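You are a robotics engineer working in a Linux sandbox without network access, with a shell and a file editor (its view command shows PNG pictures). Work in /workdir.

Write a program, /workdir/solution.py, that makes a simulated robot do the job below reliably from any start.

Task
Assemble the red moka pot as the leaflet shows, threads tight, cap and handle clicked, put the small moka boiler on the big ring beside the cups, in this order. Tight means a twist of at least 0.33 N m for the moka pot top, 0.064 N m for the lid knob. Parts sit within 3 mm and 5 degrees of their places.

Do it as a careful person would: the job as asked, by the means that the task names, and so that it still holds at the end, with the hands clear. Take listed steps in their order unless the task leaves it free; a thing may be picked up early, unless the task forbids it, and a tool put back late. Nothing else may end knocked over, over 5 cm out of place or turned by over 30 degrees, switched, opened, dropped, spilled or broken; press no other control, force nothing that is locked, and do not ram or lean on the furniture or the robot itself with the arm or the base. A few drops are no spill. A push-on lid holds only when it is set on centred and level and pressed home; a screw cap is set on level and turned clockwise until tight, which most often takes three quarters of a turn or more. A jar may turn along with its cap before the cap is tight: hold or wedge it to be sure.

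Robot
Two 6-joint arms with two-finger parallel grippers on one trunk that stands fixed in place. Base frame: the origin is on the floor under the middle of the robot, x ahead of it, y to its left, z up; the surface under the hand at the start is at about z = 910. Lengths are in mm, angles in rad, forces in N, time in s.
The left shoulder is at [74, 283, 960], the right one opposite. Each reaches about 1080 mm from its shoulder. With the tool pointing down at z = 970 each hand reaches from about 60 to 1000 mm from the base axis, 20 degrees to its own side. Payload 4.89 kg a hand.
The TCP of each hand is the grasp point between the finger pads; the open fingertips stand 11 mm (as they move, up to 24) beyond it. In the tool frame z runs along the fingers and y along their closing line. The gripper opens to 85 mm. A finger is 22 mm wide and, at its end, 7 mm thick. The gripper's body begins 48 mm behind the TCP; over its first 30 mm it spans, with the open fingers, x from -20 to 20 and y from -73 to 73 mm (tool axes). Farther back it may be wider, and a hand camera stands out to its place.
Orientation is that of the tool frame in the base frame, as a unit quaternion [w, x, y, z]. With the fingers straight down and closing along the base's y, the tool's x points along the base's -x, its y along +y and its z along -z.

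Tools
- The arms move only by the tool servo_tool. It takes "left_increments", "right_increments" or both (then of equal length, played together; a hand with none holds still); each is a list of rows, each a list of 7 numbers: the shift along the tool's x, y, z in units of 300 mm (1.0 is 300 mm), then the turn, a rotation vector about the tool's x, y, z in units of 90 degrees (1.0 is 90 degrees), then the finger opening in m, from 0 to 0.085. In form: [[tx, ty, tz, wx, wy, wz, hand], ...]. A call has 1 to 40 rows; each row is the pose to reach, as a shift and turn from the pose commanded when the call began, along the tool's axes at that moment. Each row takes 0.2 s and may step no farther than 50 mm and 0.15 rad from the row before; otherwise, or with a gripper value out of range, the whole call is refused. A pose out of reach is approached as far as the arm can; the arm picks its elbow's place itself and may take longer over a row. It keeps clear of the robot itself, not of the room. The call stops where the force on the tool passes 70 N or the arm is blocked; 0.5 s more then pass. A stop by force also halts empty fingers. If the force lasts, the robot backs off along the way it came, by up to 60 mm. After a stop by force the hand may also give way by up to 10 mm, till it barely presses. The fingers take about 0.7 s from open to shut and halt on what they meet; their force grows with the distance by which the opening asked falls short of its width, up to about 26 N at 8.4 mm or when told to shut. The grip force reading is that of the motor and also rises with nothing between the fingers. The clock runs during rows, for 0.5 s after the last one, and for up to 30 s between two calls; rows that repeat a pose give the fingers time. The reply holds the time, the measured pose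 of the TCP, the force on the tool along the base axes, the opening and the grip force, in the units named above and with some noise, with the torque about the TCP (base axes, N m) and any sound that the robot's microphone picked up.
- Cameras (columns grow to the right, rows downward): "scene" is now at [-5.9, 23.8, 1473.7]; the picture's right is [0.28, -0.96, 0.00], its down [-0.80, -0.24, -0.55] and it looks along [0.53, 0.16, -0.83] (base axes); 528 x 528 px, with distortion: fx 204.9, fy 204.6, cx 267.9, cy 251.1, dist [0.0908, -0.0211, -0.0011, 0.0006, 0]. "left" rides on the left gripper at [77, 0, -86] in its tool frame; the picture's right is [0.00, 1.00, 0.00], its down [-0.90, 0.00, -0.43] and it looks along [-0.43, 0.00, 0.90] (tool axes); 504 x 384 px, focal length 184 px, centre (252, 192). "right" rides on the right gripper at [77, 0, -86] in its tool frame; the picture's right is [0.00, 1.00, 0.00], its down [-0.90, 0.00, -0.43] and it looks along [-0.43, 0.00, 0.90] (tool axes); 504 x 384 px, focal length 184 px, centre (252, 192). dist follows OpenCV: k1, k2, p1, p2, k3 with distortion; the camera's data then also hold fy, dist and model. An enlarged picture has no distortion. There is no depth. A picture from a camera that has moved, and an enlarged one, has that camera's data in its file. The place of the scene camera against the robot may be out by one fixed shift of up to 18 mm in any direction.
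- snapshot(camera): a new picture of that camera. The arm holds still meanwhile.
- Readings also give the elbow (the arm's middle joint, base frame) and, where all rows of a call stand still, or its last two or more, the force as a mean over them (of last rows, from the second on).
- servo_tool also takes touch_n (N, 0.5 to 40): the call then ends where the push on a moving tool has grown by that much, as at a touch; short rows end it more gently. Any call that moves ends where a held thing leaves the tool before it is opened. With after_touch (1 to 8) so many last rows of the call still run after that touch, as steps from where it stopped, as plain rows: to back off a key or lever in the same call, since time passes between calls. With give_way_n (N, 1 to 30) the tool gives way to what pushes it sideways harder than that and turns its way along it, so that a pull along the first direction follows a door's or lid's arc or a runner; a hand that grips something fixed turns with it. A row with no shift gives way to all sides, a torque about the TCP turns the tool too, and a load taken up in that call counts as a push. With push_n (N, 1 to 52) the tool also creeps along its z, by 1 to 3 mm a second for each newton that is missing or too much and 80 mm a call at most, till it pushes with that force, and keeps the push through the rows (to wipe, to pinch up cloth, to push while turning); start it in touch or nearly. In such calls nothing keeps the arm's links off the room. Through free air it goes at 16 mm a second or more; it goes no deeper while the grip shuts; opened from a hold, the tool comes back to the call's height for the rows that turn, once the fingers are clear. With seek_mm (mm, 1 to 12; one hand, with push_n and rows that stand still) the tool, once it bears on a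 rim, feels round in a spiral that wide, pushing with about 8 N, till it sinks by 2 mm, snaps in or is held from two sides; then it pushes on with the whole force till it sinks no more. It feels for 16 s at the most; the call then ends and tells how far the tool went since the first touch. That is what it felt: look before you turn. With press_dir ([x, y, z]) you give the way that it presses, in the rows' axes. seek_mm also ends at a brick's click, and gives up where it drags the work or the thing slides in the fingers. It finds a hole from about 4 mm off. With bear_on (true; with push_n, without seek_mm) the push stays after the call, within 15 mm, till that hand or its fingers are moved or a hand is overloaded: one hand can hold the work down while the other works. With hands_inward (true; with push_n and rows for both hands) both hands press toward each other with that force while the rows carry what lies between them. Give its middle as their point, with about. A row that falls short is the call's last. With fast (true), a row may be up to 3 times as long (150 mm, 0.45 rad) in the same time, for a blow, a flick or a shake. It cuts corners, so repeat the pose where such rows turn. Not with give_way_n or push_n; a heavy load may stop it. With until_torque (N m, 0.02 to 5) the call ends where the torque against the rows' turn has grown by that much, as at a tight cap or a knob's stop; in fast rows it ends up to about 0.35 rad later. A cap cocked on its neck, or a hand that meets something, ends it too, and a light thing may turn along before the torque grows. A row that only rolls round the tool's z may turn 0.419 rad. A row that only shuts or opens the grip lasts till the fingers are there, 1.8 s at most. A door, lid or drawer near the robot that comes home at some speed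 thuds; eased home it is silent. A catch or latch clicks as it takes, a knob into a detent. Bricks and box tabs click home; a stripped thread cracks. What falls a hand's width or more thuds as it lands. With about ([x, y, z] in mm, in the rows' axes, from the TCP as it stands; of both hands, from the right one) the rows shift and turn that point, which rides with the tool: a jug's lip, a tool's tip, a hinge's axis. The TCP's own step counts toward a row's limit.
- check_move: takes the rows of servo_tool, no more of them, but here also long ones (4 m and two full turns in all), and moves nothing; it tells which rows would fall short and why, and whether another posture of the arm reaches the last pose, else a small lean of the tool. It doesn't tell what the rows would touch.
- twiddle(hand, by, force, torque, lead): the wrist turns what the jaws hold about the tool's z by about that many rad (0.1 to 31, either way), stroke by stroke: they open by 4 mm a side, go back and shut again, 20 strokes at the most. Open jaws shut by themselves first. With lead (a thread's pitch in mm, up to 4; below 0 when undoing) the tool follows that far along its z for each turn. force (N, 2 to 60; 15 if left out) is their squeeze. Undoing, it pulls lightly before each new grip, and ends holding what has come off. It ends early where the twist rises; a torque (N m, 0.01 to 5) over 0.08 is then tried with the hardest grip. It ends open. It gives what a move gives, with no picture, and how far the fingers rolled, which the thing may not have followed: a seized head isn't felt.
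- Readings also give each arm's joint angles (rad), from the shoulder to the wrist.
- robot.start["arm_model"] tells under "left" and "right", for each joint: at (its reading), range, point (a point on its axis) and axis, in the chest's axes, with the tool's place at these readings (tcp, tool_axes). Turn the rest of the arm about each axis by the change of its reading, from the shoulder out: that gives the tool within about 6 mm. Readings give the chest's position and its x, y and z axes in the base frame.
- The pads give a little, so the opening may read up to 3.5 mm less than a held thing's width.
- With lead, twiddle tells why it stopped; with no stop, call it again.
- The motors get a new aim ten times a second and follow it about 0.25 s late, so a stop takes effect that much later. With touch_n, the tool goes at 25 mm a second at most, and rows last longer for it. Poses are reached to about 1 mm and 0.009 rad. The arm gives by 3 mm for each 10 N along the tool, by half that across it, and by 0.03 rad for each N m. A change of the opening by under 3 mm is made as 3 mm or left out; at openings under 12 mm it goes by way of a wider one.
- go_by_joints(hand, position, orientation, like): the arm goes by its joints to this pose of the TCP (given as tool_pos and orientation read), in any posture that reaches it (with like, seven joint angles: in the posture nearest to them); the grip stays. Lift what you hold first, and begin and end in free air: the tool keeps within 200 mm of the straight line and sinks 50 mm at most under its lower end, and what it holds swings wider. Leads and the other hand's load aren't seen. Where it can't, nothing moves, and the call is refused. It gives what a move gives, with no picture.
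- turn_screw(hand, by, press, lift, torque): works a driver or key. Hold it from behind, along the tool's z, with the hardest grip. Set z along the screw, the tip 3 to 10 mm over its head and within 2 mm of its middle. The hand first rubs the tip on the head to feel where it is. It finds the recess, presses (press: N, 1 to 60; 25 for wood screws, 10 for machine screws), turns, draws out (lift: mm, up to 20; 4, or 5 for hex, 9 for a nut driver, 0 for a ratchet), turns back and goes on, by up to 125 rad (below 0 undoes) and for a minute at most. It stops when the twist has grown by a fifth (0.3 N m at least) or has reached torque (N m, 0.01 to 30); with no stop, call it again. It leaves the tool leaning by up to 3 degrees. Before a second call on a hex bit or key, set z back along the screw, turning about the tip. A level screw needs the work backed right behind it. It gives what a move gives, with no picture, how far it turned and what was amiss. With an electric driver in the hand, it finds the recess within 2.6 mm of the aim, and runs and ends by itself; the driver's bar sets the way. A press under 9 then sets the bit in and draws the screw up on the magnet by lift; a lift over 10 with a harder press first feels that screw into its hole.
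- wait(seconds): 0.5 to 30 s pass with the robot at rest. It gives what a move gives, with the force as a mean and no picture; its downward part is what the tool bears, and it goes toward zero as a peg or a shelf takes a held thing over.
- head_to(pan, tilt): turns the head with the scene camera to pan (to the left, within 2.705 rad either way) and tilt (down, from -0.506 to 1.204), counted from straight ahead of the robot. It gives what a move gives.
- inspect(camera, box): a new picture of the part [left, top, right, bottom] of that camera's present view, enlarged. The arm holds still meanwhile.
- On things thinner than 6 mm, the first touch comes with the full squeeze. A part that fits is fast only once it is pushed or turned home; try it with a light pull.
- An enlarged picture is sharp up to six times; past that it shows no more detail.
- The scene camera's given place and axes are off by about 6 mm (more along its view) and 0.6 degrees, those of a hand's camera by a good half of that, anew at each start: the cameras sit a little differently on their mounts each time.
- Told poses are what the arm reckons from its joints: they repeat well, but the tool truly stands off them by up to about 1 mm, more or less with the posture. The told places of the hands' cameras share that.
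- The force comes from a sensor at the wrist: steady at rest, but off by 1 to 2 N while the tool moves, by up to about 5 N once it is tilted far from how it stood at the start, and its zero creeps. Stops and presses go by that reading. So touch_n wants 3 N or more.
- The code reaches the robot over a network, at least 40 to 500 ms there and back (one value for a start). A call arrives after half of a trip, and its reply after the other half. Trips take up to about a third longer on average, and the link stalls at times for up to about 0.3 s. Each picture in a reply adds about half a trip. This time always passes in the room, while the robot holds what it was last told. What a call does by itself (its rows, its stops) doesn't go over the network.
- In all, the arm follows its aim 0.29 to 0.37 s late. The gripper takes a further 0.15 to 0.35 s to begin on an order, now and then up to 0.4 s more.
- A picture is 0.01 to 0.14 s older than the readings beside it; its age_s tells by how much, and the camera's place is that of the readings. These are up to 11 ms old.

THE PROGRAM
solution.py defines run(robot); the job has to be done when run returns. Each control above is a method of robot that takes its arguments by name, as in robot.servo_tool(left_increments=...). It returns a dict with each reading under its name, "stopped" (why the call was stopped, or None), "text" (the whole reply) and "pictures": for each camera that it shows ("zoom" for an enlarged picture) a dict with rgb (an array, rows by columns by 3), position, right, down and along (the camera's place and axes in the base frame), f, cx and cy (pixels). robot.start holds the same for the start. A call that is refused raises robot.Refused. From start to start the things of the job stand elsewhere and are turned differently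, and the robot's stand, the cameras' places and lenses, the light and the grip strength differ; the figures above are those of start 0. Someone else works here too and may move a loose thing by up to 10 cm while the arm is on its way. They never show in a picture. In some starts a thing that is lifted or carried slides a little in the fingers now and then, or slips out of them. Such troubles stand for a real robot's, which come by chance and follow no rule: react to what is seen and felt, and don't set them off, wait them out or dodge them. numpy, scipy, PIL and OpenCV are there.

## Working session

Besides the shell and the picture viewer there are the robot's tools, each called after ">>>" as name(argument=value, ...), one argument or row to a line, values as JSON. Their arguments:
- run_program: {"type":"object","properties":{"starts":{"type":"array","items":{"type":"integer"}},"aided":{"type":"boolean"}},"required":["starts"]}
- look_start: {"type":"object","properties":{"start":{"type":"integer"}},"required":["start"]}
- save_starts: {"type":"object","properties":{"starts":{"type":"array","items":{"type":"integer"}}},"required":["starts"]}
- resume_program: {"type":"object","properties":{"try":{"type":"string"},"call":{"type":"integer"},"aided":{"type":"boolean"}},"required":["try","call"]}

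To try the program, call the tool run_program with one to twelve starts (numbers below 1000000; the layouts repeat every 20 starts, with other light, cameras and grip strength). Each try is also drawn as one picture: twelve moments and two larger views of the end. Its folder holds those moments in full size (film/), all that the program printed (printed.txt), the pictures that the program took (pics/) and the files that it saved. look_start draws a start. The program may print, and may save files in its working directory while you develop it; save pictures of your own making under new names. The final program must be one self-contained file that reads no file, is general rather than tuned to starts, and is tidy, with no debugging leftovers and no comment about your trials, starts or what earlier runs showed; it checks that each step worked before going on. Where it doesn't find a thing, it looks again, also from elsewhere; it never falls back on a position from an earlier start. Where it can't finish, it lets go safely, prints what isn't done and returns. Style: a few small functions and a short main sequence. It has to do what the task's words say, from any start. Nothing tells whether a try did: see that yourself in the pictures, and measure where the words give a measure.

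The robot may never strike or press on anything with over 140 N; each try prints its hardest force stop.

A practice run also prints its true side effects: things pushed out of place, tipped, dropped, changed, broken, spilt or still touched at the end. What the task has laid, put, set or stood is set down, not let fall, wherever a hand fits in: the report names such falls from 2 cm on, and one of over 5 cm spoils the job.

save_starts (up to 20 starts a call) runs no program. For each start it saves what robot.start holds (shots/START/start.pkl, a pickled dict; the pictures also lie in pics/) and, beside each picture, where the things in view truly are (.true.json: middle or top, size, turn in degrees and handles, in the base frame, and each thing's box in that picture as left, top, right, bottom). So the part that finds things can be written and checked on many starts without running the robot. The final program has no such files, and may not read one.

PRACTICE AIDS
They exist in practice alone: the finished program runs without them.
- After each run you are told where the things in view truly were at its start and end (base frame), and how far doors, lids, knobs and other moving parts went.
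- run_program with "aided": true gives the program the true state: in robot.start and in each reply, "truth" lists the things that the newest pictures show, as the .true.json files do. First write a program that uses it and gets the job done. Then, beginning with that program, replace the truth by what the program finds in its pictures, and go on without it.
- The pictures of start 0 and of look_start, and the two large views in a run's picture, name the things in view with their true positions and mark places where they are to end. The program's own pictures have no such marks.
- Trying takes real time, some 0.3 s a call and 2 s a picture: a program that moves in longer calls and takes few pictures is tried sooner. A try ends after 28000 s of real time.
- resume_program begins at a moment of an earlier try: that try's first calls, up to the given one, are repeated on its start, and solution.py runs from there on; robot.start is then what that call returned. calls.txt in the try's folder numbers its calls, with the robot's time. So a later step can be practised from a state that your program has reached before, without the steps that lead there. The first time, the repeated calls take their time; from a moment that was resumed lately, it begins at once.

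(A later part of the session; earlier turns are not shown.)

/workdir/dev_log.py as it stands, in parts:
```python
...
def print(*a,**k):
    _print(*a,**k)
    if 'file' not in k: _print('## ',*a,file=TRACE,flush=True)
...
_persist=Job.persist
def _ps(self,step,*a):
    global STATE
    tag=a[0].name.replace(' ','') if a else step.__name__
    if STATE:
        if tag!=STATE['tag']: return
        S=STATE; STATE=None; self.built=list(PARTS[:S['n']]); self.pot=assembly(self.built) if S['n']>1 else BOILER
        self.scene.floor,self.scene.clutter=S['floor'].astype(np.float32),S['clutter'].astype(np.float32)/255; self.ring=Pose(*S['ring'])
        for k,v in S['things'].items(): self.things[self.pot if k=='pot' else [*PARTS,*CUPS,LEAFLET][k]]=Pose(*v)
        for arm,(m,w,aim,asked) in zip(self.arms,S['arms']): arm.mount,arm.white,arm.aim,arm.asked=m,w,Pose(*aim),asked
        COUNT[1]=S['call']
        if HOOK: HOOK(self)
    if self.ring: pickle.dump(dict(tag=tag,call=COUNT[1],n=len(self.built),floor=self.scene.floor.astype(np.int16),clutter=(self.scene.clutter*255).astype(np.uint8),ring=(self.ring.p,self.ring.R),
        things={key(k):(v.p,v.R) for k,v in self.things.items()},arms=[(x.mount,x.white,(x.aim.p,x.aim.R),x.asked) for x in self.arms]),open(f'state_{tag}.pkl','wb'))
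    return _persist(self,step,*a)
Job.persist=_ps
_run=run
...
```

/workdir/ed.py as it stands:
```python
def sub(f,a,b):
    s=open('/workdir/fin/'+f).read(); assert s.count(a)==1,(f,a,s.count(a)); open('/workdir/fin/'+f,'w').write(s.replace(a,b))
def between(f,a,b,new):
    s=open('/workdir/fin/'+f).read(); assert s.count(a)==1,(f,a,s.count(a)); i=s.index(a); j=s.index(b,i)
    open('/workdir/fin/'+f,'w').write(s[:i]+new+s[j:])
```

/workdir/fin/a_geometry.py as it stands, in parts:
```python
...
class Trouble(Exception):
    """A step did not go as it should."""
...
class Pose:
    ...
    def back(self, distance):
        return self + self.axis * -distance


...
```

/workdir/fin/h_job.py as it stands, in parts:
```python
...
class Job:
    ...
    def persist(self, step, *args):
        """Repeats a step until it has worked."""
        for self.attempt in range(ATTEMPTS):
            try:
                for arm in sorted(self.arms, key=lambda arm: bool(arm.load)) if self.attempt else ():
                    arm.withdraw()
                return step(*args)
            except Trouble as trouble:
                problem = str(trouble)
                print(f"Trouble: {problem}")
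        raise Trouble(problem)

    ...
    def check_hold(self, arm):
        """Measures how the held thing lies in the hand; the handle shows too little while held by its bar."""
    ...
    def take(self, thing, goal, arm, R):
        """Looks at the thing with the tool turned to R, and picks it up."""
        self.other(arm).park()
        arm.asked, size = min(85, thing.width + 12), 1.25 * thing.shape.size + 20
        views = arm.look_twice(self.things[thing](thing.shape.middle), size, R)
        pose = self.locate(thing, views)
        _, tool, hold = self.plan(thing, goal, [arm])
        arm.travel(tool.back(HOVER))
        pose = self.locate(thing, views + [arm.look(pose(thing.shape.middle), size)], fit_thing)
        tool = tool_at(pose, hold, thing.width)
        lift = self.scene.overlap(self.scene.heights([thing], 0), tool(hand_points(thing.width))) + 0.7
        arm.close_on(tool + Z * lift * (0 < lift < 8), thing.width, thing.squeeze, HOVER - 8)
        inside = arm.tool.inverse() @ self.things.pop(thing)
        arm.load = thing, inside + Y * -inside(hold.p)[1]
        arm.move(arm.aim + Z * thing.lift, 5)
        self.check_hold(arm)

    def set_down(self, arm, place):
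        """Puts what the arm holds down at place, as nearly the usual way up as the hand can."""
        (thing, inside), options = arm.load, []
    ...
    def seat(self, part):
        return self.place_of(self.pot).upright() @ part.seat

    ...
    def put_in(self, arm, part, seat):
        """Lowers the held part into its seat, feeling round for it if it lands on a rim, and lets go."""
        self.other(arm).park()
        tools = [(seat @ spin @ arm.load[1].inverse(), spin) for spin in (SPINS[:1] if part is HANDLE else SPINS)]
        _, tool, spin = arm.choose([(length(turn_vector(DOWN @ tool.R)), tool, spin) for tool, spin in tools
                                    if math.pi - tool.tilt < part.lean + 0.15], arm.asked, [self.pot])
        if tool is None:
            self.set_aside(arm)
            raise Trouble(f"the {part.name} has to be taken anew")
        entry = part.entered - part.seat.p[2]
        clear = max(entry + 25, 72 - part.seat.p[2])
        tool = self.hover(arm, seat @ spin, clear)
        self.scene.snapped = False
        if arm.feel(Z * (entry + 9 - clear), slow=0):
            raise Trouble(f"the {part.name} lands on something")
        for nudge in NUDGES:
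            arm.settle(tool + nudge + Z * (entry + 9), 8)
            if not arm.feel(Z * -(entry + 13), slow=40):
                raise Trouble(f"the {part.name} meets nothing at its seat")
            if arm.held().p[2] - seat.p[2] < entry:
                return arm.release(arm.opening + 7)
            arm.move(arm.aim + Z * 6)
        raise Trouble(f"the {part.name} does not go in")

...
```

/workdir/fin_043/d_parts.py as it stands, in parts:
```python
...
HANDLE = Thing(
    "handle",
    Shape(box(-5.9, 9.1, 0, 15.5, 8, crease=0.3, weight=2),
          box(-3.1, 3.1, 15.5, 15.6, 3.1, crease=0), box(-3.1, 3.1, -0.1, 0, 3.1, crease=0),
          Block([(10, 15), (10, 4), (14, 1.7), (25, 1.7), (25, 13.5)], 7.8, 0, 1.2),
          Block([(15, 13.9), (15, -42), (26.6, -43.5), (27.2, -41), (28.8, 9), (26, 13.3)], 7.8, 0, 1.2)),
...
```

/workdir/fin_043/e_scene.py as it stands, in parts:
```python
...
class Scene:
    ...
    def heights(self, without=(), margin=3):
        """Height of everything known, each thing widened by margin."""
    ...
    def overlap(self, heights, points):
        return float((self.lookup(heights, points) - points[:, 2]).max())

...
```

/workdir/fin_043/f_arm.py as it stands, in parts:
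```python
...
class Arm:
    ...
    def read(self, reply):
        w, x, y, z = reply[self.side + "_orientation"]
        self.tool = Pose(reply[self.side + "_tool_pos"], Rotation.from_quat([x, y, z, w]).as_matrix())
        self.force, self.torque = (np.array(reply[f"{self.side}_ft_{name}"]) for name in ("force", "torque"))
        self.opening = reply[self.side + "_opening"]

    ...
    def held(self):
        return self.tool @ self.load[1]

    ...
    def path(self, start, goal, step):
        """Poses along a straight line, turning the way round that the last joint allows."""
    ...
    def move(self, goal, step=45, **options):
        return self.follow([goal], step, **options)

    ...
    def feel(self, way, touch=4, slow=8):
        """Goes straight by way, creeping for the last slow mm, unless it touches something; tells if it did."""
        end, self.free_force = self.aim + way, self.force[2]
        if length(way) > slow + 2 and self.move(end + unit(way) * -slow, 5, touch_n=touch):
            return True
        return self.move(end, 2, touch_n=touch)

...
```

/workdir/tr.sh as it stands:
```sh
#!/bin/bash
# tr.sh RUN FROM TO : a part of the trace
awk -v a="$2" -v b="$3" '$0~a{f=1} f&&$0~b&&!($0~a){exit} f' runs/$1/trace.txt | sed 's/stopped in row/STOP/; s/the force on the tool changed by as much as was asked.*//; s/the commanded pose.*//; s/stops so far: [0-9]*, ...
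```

```bash
cd /workdir && cat > /tmp/e.py <<'EOF'
import sys; sys.path.insert(0,'/workdir')
from ed import *
sub('h_job.py','''        arm.move(arm.aim + Z * thing.lift, 5)
        self.check_hold(arm)
''','''        arm.move(arm.aim + Z * thing.lift, 5)
        self.check_hold(arm)
        if self.scene.overlap(self.scene.heights(), arm.held()(thing.shape.corners)) > 30:
            arm.move(arm.aim.back(70), 10)  # out from under what overhangs it, the way the hand came in
''')
sub('h_job.py','''        if arm.feel(Z * (entry + 9 - clear), slow=0):
''','''        past_rim = seat.R[:, 0] * 3 * (part is HANDLE)
        if arm.feel(past_rim + Z * (entry + 9 - clear), slow=0):
''')
sub('h_job.py','''            if not arm.feel(Z * -(entry + 13), slow=40):
                raise Trouble(f"the {part.name} meets nothing at its seat")
''','''            if not arm.feel(Z * -(entry + 13), slow=40) or arm.held().p[2] - seat.p[2] < part.loose - 3.3:
                raise Trouble(f"the {part.name} does not meet its seat")
''')
EOF
python3 /tmp/e.py; for f in runs/045_*/trace.txt; do echo -n "$(echo $f | cut -c14-17) knob: "; grep "push_n=10 " $f | sed 's/.*T \[[^,]*,[^,]*, \([^]]*\)\].*/\1/' | tr '\n' ' '; echo -n " | top: ";  grep -E "push_n=(46|52) " $f | sed 's/.*T \[[^,]*,[^,]*, \([^]]*\)\].*/\1/' | tr '\n' ' '; echo; done
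```

```text
t100 knob: 0.04 0.05 0.03 0.02 0.03 0.02 0.03 0.02 0.05 0.03 0.03 0.03 0.04 0.02 0.02 0.03 0.04 0.03 0.02 0.04 0.03 0.04 0.03 0.01 0.02 0.04 0.12 0.15 0.14  | top: 0.35 0.49 0.45 
t101 knob: 0.07 0.05 0.02 0.04 0.04 0.05 0.03 0.04 0.05 0.04 0.04 0.02 0.02 0.03 0.05 0.07 0.04 0.05 0.03 0.04 0.02 0.04 0.03 0.04 0.06 0.08 0.17 0.14  | top: 0.39 0.43 0.53 0.51 
t102 knob: 0.04 0.04 0.05 0.04 0.04 0.04 0.04 0.05 0.04 0.05 0.03 0.04 0.04 0.04 0.04 0.05 0.04 0.03 0.03 0.03 0.03 0.05 0.04 0.03 0.04 0.03 0.15 0.15  | top: 0.32 0.49 0.48 
t103 knob: 0.01 0.02 0.0 0.0 0.0 0.01 0.0 0.0 0.01 0.01 0.0 0.01 0.0 -0.01 -0.01 0.0 0.02 0.0 0.02 -0.01 0.01 -0.01 -0.02 0.0 0.0 0.0 0.13 0.12  | top: 0.33 0.45 0.55 
t104 knob: 0.01 0.01 0.01 0.02 0.01 0.01 0.01 0.02 0.03 0.02 0.02 0.02 0.02 0.01 0.01 0.02 0.03 0.04 0.03 0.02 0.02 0.01 -0.01 0.02 0.03 0.03 0.15 0.11  | top: 0.36 0.45 0.44 
t105 knob: 0.02 0.02 0.01 0.01 0.01 0.02 0.0 0.02 0.01 0.01 0.02 0.01 0.01 0.02 0.03 0.02 0.01 0.03 0.02 0.01 0.03 0.04 0.02 0.03 0.03 0.02 0.13 0.14  | top: 0.35 0.5 0.46 
t106 knob: 0.0 0.0 0.0 0.01 0.01 0.0 -0.04 0.0 0.01 0.01 -0.01 0.0 -0.02 -0.01 0.0 0.0 -0.01 0.01 0.0 0.01 0.0 0.0 0.01 -0.01 0.01 0.0 0.11 0.13  | top: 0.26 0.38 0.47 0.51 
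t107 knob: 0.03 0.04 0.04 0.03 0.02 0.05 0.03 0.02 0.03 0.02 0.04 0.01 0.02 0.02 0.03 0.03 0.04 0.04 0.04 0.04 0.03 0.02 0.04 0.03 0.04 0.05 0.18 0.12  | top: 0.37 0.45 0.49 0.52 
t108 knob: 0.0 -0.01 0.01 0.0 -0.01 0.0 -0.01 -0.01 -0.01 -0.01 -0.01 0.01 0.01 -0.01 -0.01 0.0 0.0 -0.02 -0.01 -0.01 0.02 -0.02 -0.01 -0.01 0.01 0.02 0.09 0.11  | top: 0.39 0.46 0.47 
t109 knob: 0.03 0.03 0.04 0.02 0.03 0.03 0.03 0.01 0.04 0.03 0.03 0.03 0.03 0.02 0.01 0.03 0.04 0.03 0.03 0.02 0.03 0.03 0.04 0.03 0.03 0.05 0.13 0.13  | top: 0.36 0.38 0.48 0.5 
t110 knob: 0.07 0.05 0.04 0.04 0.07 0.05 0.05 0.05 0.06 0.07 0.06 0.03 0.05 0.06 0.06 0.06 0.05 0.04 0.06 0.03 0.03 0.02 0.04 0.03 0.05 0.03 0.16 0.16  | top: 0.41 0.49 0.49 
t111 knob: 0.0 0.01 0.01 -0.02 -0.01 -0.02 -0.01 -0.01 0.02 0.01 -0.01 0.0 -0.02 0.0 0.01 0.0 -0.01 -0.01 -0.02 -0.01 0.0 -0.02 -0.01 0.0 -0.01 -0.02 0.1 0.11  | top: 0.34 0.43 0.54 
```

```bash
cd /workdir && ls runs | head -40 | tr '\n' ' '; grep -l -E "push_n=(3|4|5)[0-9] " runs/0[012]*/trace.txt runs/0[012]*/printed.txt 2>/dev/null | head; W=150 ./tr.sh 045_start106 "> screw left top" "> see_on_pot" | grep -v inspect | tail -32
```

```text
002_start1 003_start0 004_start13 005_start13 006_start0 007_start0 008_start0 009_start0 010_start0 011_start0 012_start0 013_start0 014_start0 015_start0 016_start0 017_start0 018_start0 019_start0 020_start0 021_start0 022_start0 023_start0 024_start0 025_start0 026_start0 027_start0 028_start0 029_start0 029_start1 029_start2 029_start3 029_start4 029_start5 029_start6 029_start7 029_start8 029_start9 030_start10 030_start11 030_start12 301 507.6 l 5 push_n=8 [501.1, 84.8, 1004.1] F [-0.4, 0.1, 7.3] T [0.08, 0.11, 0.02] g 71.1 40.0 J6 -0.319 
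302 509.5 l 5 push_n=8 [501.3, 84.8, 1003.8] F [-0.4, 0.4, 6.5] T [0.05, -0.1, 0.03] g 70.8 40.0 J6 -1.019 
303 511.4 l 5 push_n=8 [501.4, 84.8, 1003.4] F [-0.9, 0.4, 7.4] T [0.02, -0.08, 0.03] g 70.8 39.4 J6 -1.721 
304 513.3 l 5 push_n=8 [501.5, 84.8, 1003.2] F [-1.2, 0.2, 7.5] T [0.08, -0.15, 0.03] g 70.8 39.0 J6 -2.421 
  # release top foot [501.3  84.5 959.3] tilt 0.1
305 514.6 l 2  [501.3, 84.9, 1003.2] F [2.4, 0.1, 2.6] T [0.05, -0.22, 0.0] g 70.8 38.9 J6 -2.423 
306 516.3 l 1  [501.2, 84.8, 1002.2] F [0.1, -0.2, 0.4] T [0.03, 0.03, -0.02] g 77.7 0.1 J6 -2.426 
307 518.5 l 6  [501.2, 84.9, 1069.0] F [0.2, -0.2, -0.1] T [0.01, 0.04, -0.04] g 77.7 0.1 J6 -2.426 
  # > regrip left top real 742 cpu 78
308 519.8 l 2  [501.1, 84.8, 1075.9] F [0.2, -0.4, -0.4] T [0.03, 0.03, -0.04] g 77.7 0.0 J6 -2.426 
309 521.5 l 4  [501.2, 84.9, 1070.4] F [0.1, -0.2, 0.1] T [0.02, 0.02, -0.02] g 77.7 0.1 J6 -2.426 
310 524.0 l 8  [501.1, 84.9, 1070.3] F [-0.1, -0.8, 0.3] T [0.1, -0.01, -0.03] g 77.7 0.1 J6 0.716 
311 525.3 l 2  [501.1, 84.9, 1064.2] F [0.2, -0.6, 0.5] T [0.07, 0.04, -0.02] g 77.7 0.0 J6 0.716 
312 527.1 l 4 touch_n=4 [501.4, 84.9, 1045.9] F [0.4, -0.5, 0.6] T [0.06, 0.07, -0.01] g 77.7 0.1 J6 0.716 
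313 528.8 l 4 touch_n=4 [501.3, 85.0, 1037.9] F [0.1, -0.1, 0.6] T [0.01, 0.02, -0.01] g 77.7 0.0 J6 0.716 
314 530.3 l 1  [501.2, 84.9, 1037.9] F [-0.2, -0.3, 0.4] T [0.03, -0.02, -0.01] g 72.3 0.1 J6 0.716 
315 532.5 l 6 touch_n=5 [501.5, 84.6, 1008.2] F [0.4, -0.7, 0.7] T [0.06, 0.07, -0.01] g 72.3 0.1 J6 0.716 
316 534.6 l 8 touch_n=5 [501.2, 84.8, 1001.6] F [-0.3, 0.0, 1.0] T [-0.01, 0.01, -0.01] g 73.2 2.1 J6 0.716 STOP 7 (left hand): 
317 536.3 l 1  [501.2, 84.7, 1003.2] F [-0.4, 0.3, 2.7] T [-0.03, -0.02, -0.02] g 71.1 40.5 J6 0.716 
318 538.2 l 5 push_n=8 [501.4, 84.4, 1002.9] F [-0.6, -0.8, 7.2] T [0.09, 0.07, 0.13] g 70.8 40.3 J6 0.017 
319 540.1 l 5 push_n=8 [501.2, 84.5, 1003.0] F [-1.3, 0.0, 7.0] T [0.06, 0.08, 0.1] g 70.8 39.6 J6 -0.677 
  # > screw left top     real 762 cpu 78
320 542.0 l 5 push_n=46 [501.4, 84.2, 1002.9] F [-5.4, 3.6, 45.8] T [0.17, 0.53, 0.26] g 70.8 39.5 J6 -0.771 
321 543.9 l 5 push_n=46 [501.9, 83.9, 1002.8] F [-2.1, -0.1, 45.0] T [0.22, 0.58, 0.38] g 70.8 39.6 J6 -0.866 
322 545.8 l 5 push_n=46 [501.8, 83.1, 1002.7] F [-2.2, -1.9, 46.8] T [0.0, 0.57, 0.47] g 70.8 39.7 J6 -0.967 
323 547.8 l 5 push_n=46 [502.0, 82.9, 1002.7] F [-2.6, -1.8, 46.3] T [0.06, 0.3, 0.51] g 70.8 39.3 J6 -1.066 
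324 549.7 l 5  [501.8, 83.2, 1002.8] F [1.5, -3.9, 10.9] T [-0.07, -0.1, -0.01] g 70.8 40.0 J6 -1.082 
325 551.0 l 2  [501.3, 84.4, 1002.9] F [-0.5, -1.8, 2.9] T [-0.03, -0.04, -0.03] g 70.8 39.1 J6 -1.084 
326 554.4 l 12  [500.9, 84.7, 1003.0] F [0.1, -0.1, 4.0] T [0.02, 0.0, -0.1] g 70.5 39.0 J6 0.405 
  # release top foot [500.8  84.7 959.1] tilt 0.0
327 556.1 l 1  [500.6, 84.8, 1002.0] F [-0.2, -0.4, 0.0] T [0.05, -0.02, 0.0] g 77.1 0.0 J6 0.407 
328 558.2 l 6  [500.6, 85.0, 1069.3] F [0.0, -0.2, 0.1] T [0.02, -0.01, -0.02] g 77.1 0.0 J6 0.407 
```

```bash
cd /workdir && W=130 ./tr.sh 045_start106 "> screw left top" "> see_on_pot" | grep -v inspect | head -22; cp solution.py /tmp/sol_keep.py; cat > solution.py <<'EOF'
import math
def run(robot):
    def roll(a,push,n=5):
        r=robot.servo_tool(left_increments=[[0,0,0,0,0,a*(k+1)/n/(math.pi/2),0.0468] for k in range(n)],push_n=push)
        print(a,push,r['left_ft_force'],r['left_ft_torque'],r['left_joint angles'][-1],r['left_tool_pos'][2],r['stopped'])
    roll(0.2,8)
    for k in range(5): roll(0.1,46)
    for k in range(3): roll(-0.1,46)
    roll(0.2,8)
EOF
```

```text
  # > screw left top     real 647 cpu 78
  # > regrip left top real 647 cpu 78
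256 428.8 l 6  [501.6, 85.0, 1074.6] F [0.0, -0.3, 0.6] T [0.02, 0.0, -0.01] g 77.7 0.1 J6 0.401 
257 429.9 l 1  [501.6, 85.0, 1074.6] F [0.2, 0.0, 0.4] T [-0.01, 0.03, -0.01] g 77.7 0.2 J6 0.393 
258 431.2 l 2  [501.7, 85.2, 1068.2] F [0.1, -0.2, 0.5] T [0.01, 0.02, -0.01] g 77.7 0.1 J6 0.393 
259 432.9 l 4 touch_n=4 [501.7, 85.0, 1050.3] F [0.0, -0.5, 0.5] T [0.05, 0.02, -0.01] g 77.7 0.1 J6 0.393 
260 434.8 l 5 touch_n=4 [501.8, 84.9, 1042.4] F [0.0, -0.1, 0.5] T [0.01, 0.0, 0.0] g 77.7 0.1 J6 0.393 
261 436.1 l 1  [501.8, 84.9, 1042.4] F [-0.2, -0.4, 0.3] T [0.04, -0.03, 0.0] g 72.3 0.1 J6 0.393 
262 438.3 l 6 touch_n=5 [501.7, 85.0, 1012.1] F [-0.1, -0.3, 0.5] T [0.03, 0.01, -0.01] g 72.3 0.1 J6 0.393 
263 440.2 l 8 touch_n=5 [501.7, 84.4, 1006.7] F [-0.5, -0.2, 1.1] T [0.01, -0.02, -0.02] g 72.9 2.1 J6 0.393 STOP 6 (left hand): 
264 441.7 l 1  [501.6, 84.6, 1008.3] F [0.0, -2.3, 3.1] T [-0.03, -0.01, -0.04] g 70.8 40.8 J6 0.393 
265 443.6 l 5 push_n=8 [501.2, 84.3, 1008.0] F [-0.2, -2.9, 7.2] T [0.05, 0.09, 0.04] g 70.8 40.3 J6 -0.302 
266 445.5 l 5 push_n=8 [501.1, 84.1, 1007.8] F [-3.3, -0.4, 7.8] T [0.11, 0.14, 0.03] g 70.8 39.3 J6 -1.004 
267 447.7 l 5 push_n=8 [501.4, 84.4, 1007.4] F [-1.1, 0.0, 7.5] T [0.06, 0.02, 0.02] g 70.8 39.2 J6 -1.703 
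268 449.6 l 5 push_n=8 [501.1, 84.9, 1007.2] F [-1.0, 0.0, 7.2] T [0.08, 0.01, 0.03] g 70.5 38.8 J6 -2.403 
  # release top foot [501.6  84.7 962.1] tilt 0.3
269 450.9 l 2  [501.1, 84.9, 1007.3] F [-0.1, -0.6, 3.0] T [0.05, -0.01, 0.0] g 70.5 39.0 J6 -2.405 
270 452.5 l 1  [501.0, 84.8, 1005.9] F [0.0, -0.7, 0.6] T [0.07, -0.01, -0.02] g 77.1 0.1 J6 -2.405 
271 454.6 l 6  [500.9, 84.8, 1072.7] F [0.0, -0.3, 0.4] T [0.01, -0.01, -0.03] g 77.1 0.1 J6 -2.405 
  # > regrip left top real 672 cpu 78
272 455.9 l 2  [501.2, 84.9, 1078.9] F [0.2, -0.4, 0.1] T [0.03, 0.02, -0.04] g 77.1 0.0 J6 -2.405 
273 457.7 l 4  [501.8, 85.0, 1072.4] F [0.4, -0.2, 0.8] T [0.0, 0.07, -0.01] g 77.1 0.0 J6 -2.405 
```

>>> resume_program(
  try="045_start106",
  call=301,
  aided=true,
)

```text
start 106: the program ran to its end; ended at 527 s after 10 calls; force stops 0; side effects: pot top is still touched; picture: runs/046_start106/film.png
truly, at the start (base frame, mm): small moka boiler middle [498.0, 85.0, 939.0], turned -84.0 degrees; moka pot funnel middle [563.0, 314.0, 944.0], turned 90.0 degrees; sieve insert middle [548.0, 170.0, 918.0], turned -141.0 degrees; coffee pad middle [464.0, 169.0, 916.0], turned 121.0 degrees; rubber gasket middle [429.0, 410.0, 929.0], turned -87.0 degrees; filter disc middle [434.0, 310.0, 928.0], turned -87.0 degrees; moka pot lid middle [532.0, -177.0, 927.0], turned -119.0 degrees; moka pot top middle [521.0, -15.0, 955.0], turned 38.0 degrees; splash cap middle [428.0, 26.0, 918.0], turned -14.0 degrees; moka pot handle middle [375.0, -91.0, 926.0], turned -97.0 degrees; lid knob middle [341.0, 93.0, 920.0], turned 46.0 degrees; big ring beside the cups top [745.0, -195.0, 912.0], turned -90.0 degrees; long beech board middle [476.0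, 362.0, 924.0], turned -87.0 degrees; short beech board middle [425.0, -112.0, 914.0], turned -97.0 degrees; saucer middle [680.0, 260.0, 918.0], turned -90.0 degrees; saucer middle [700.0, 400.0, 918.0], turned -90.0 degrees
truly, at the end (base frame, mm): small moka boiler middle [499.0, 85.0, 939.0], turned -96.0 degrees; moka pot funnel middle [502.0, 85.0, 944.0], turned -43.0 degrees; sieve insert middle [501.0, 85.0, 958.0], turned -111.0 degrees; coffee pad middle [501.0, 84.0, 959.0], turned 156.0 degrees; rubber gasket middle [501.0, 85.0, 970.0], turned -99.0 degrees; filter disc middle [501.0, 84.0, 973.0], turned -24.0 degrees; moka pot lid middle [532.0, -177.0, 927.0], turned -119.0 degrees; moka pot top middle [503.0, 80.0, 998.0], turned -76.0 degrees; splash cap middle [428.0, 26.0, 918.0], turned -14.0 degrees; moka pot handle middle [375.0, -91.0, 926.0], turned -97.0 degrees; lid knob middle [341.0, 93.0, 920.0], turned 46.0 degrees; big ring beside the cups top [745.0, -195.0, 912.0], turned -90.0 degrees; espresso cup middle [645.0, 80.0, 938.0], turned 150.0 degrees; short beech board middle [425.0, -112.0, 914.0], turned -97.0 degrees; top cutlery unit drawer middle [540.0, 202.0, 780.0], slid to 0.0 (shut 0.0, open 475.0); espresso cup middle [750.0, 70.0, 938.0], turned 110.0 degrees
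truly, parts that move: kitchen scale tare button slides from 0 (shut) to 2 (open) mm: -0 at the start, -0 to -0 on the way, -0 at the end; espresso maker lid turns from 0 (shut) to 108 (open) degrees: -0 at the start, -0 to -0 on the way, -0 at the end; swing-top jar lid turns from 0 (shut) to 192 (open) degrees: 192 at the start, 192 to 192 on the way, 192 at the end; rear left ring knob turns from 0 (shut) to 285 (open) degrees: 0 at the start, 0 to 0 on the way, 0 at the end; top cutlery unit drawer slides from 0 (shut) to 475 (open) mm: 0 at the start, 0 to 0 on the way, 0 at the end; pantry cupboard drawer slides from 0 (shut) to 475 (open) mm: 0 at the start, 0 to 0 on the way, 0 at the end
0.2 8 [-0.4, 0.2, 7.3] [0.06, 0.1, 0.03] -0.52 1004.1 None
0.1 46 [-6.4, 3.3, 45.5] [0.25, 0.25, 0.04] -0.625 1003.9 None
0.1 46 [-3.3, 0.5, 47.4] [0.32, 0.25, 0.04] -0.728 1003.9 None
0.1 46 [-2.7, 0.5, 47.1] [0.33, 0.34, 0.04] -0.824 1003.8 None
0.1 46 [-2.8, 0.6, 45.3] [0.27, 0.25, 0.04] -0.925 1003.8 None
0.1 46 [-3.3, 0.3, 47.0] [0.35, 0.25, 0.04] -1.023 1003.7 None
-0.1 46 [-3.3, 0.8, 47.0] [0.31, 0.26, -0.12] -0.932 1003.7 None
-0.1 46 [-2.3, 0.9, 44.6] [0.25, 0.3, -0.13] -0.829 1003.8 None
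-0.1 46 [-3.1, 0.6, 44.9] [0.29, 0.22, -0.13] -0.733 1003.8 None
0.2 8 [1.3, -1.9, 9.4] [0.14, -0.1, 0.01] -0.925 1003.9 None
```

```bash
cd /workdir && cat > /tmp/e.py <<'EOF'
import sys; sys.path.insert(0,'/workdir')
from ed import *
sub('h_job.py','''        """Repeats a step until it has worked."""''','''        """Repeats a step until it has worked, whatever kept it from working before."""''')
sub('h_job.py','''            except Trouble as trouble:
                problem = str(trouble)''','''            except Exception as trouble:
                problem = str(trouble)''')
s=open('/workdir/dev_log.py').read()
s=s.replace("    return _persist(self,step,*a)\n","""    def loud(*a):
        try: return step(*a)
        except Trouble: raise
        except Exception: print('CRASH',traceback.format_exc()[-700:]); raise
    return _persist(self,loud,*a)
""")
open('/workdir/dev_log.py','w').write(s)
EOF
python3 /tmp/e.py; ./mk2.sh dev_log.py; rm -rf fin_043; cp -r fin fin_047
```

```text
(no output)
```

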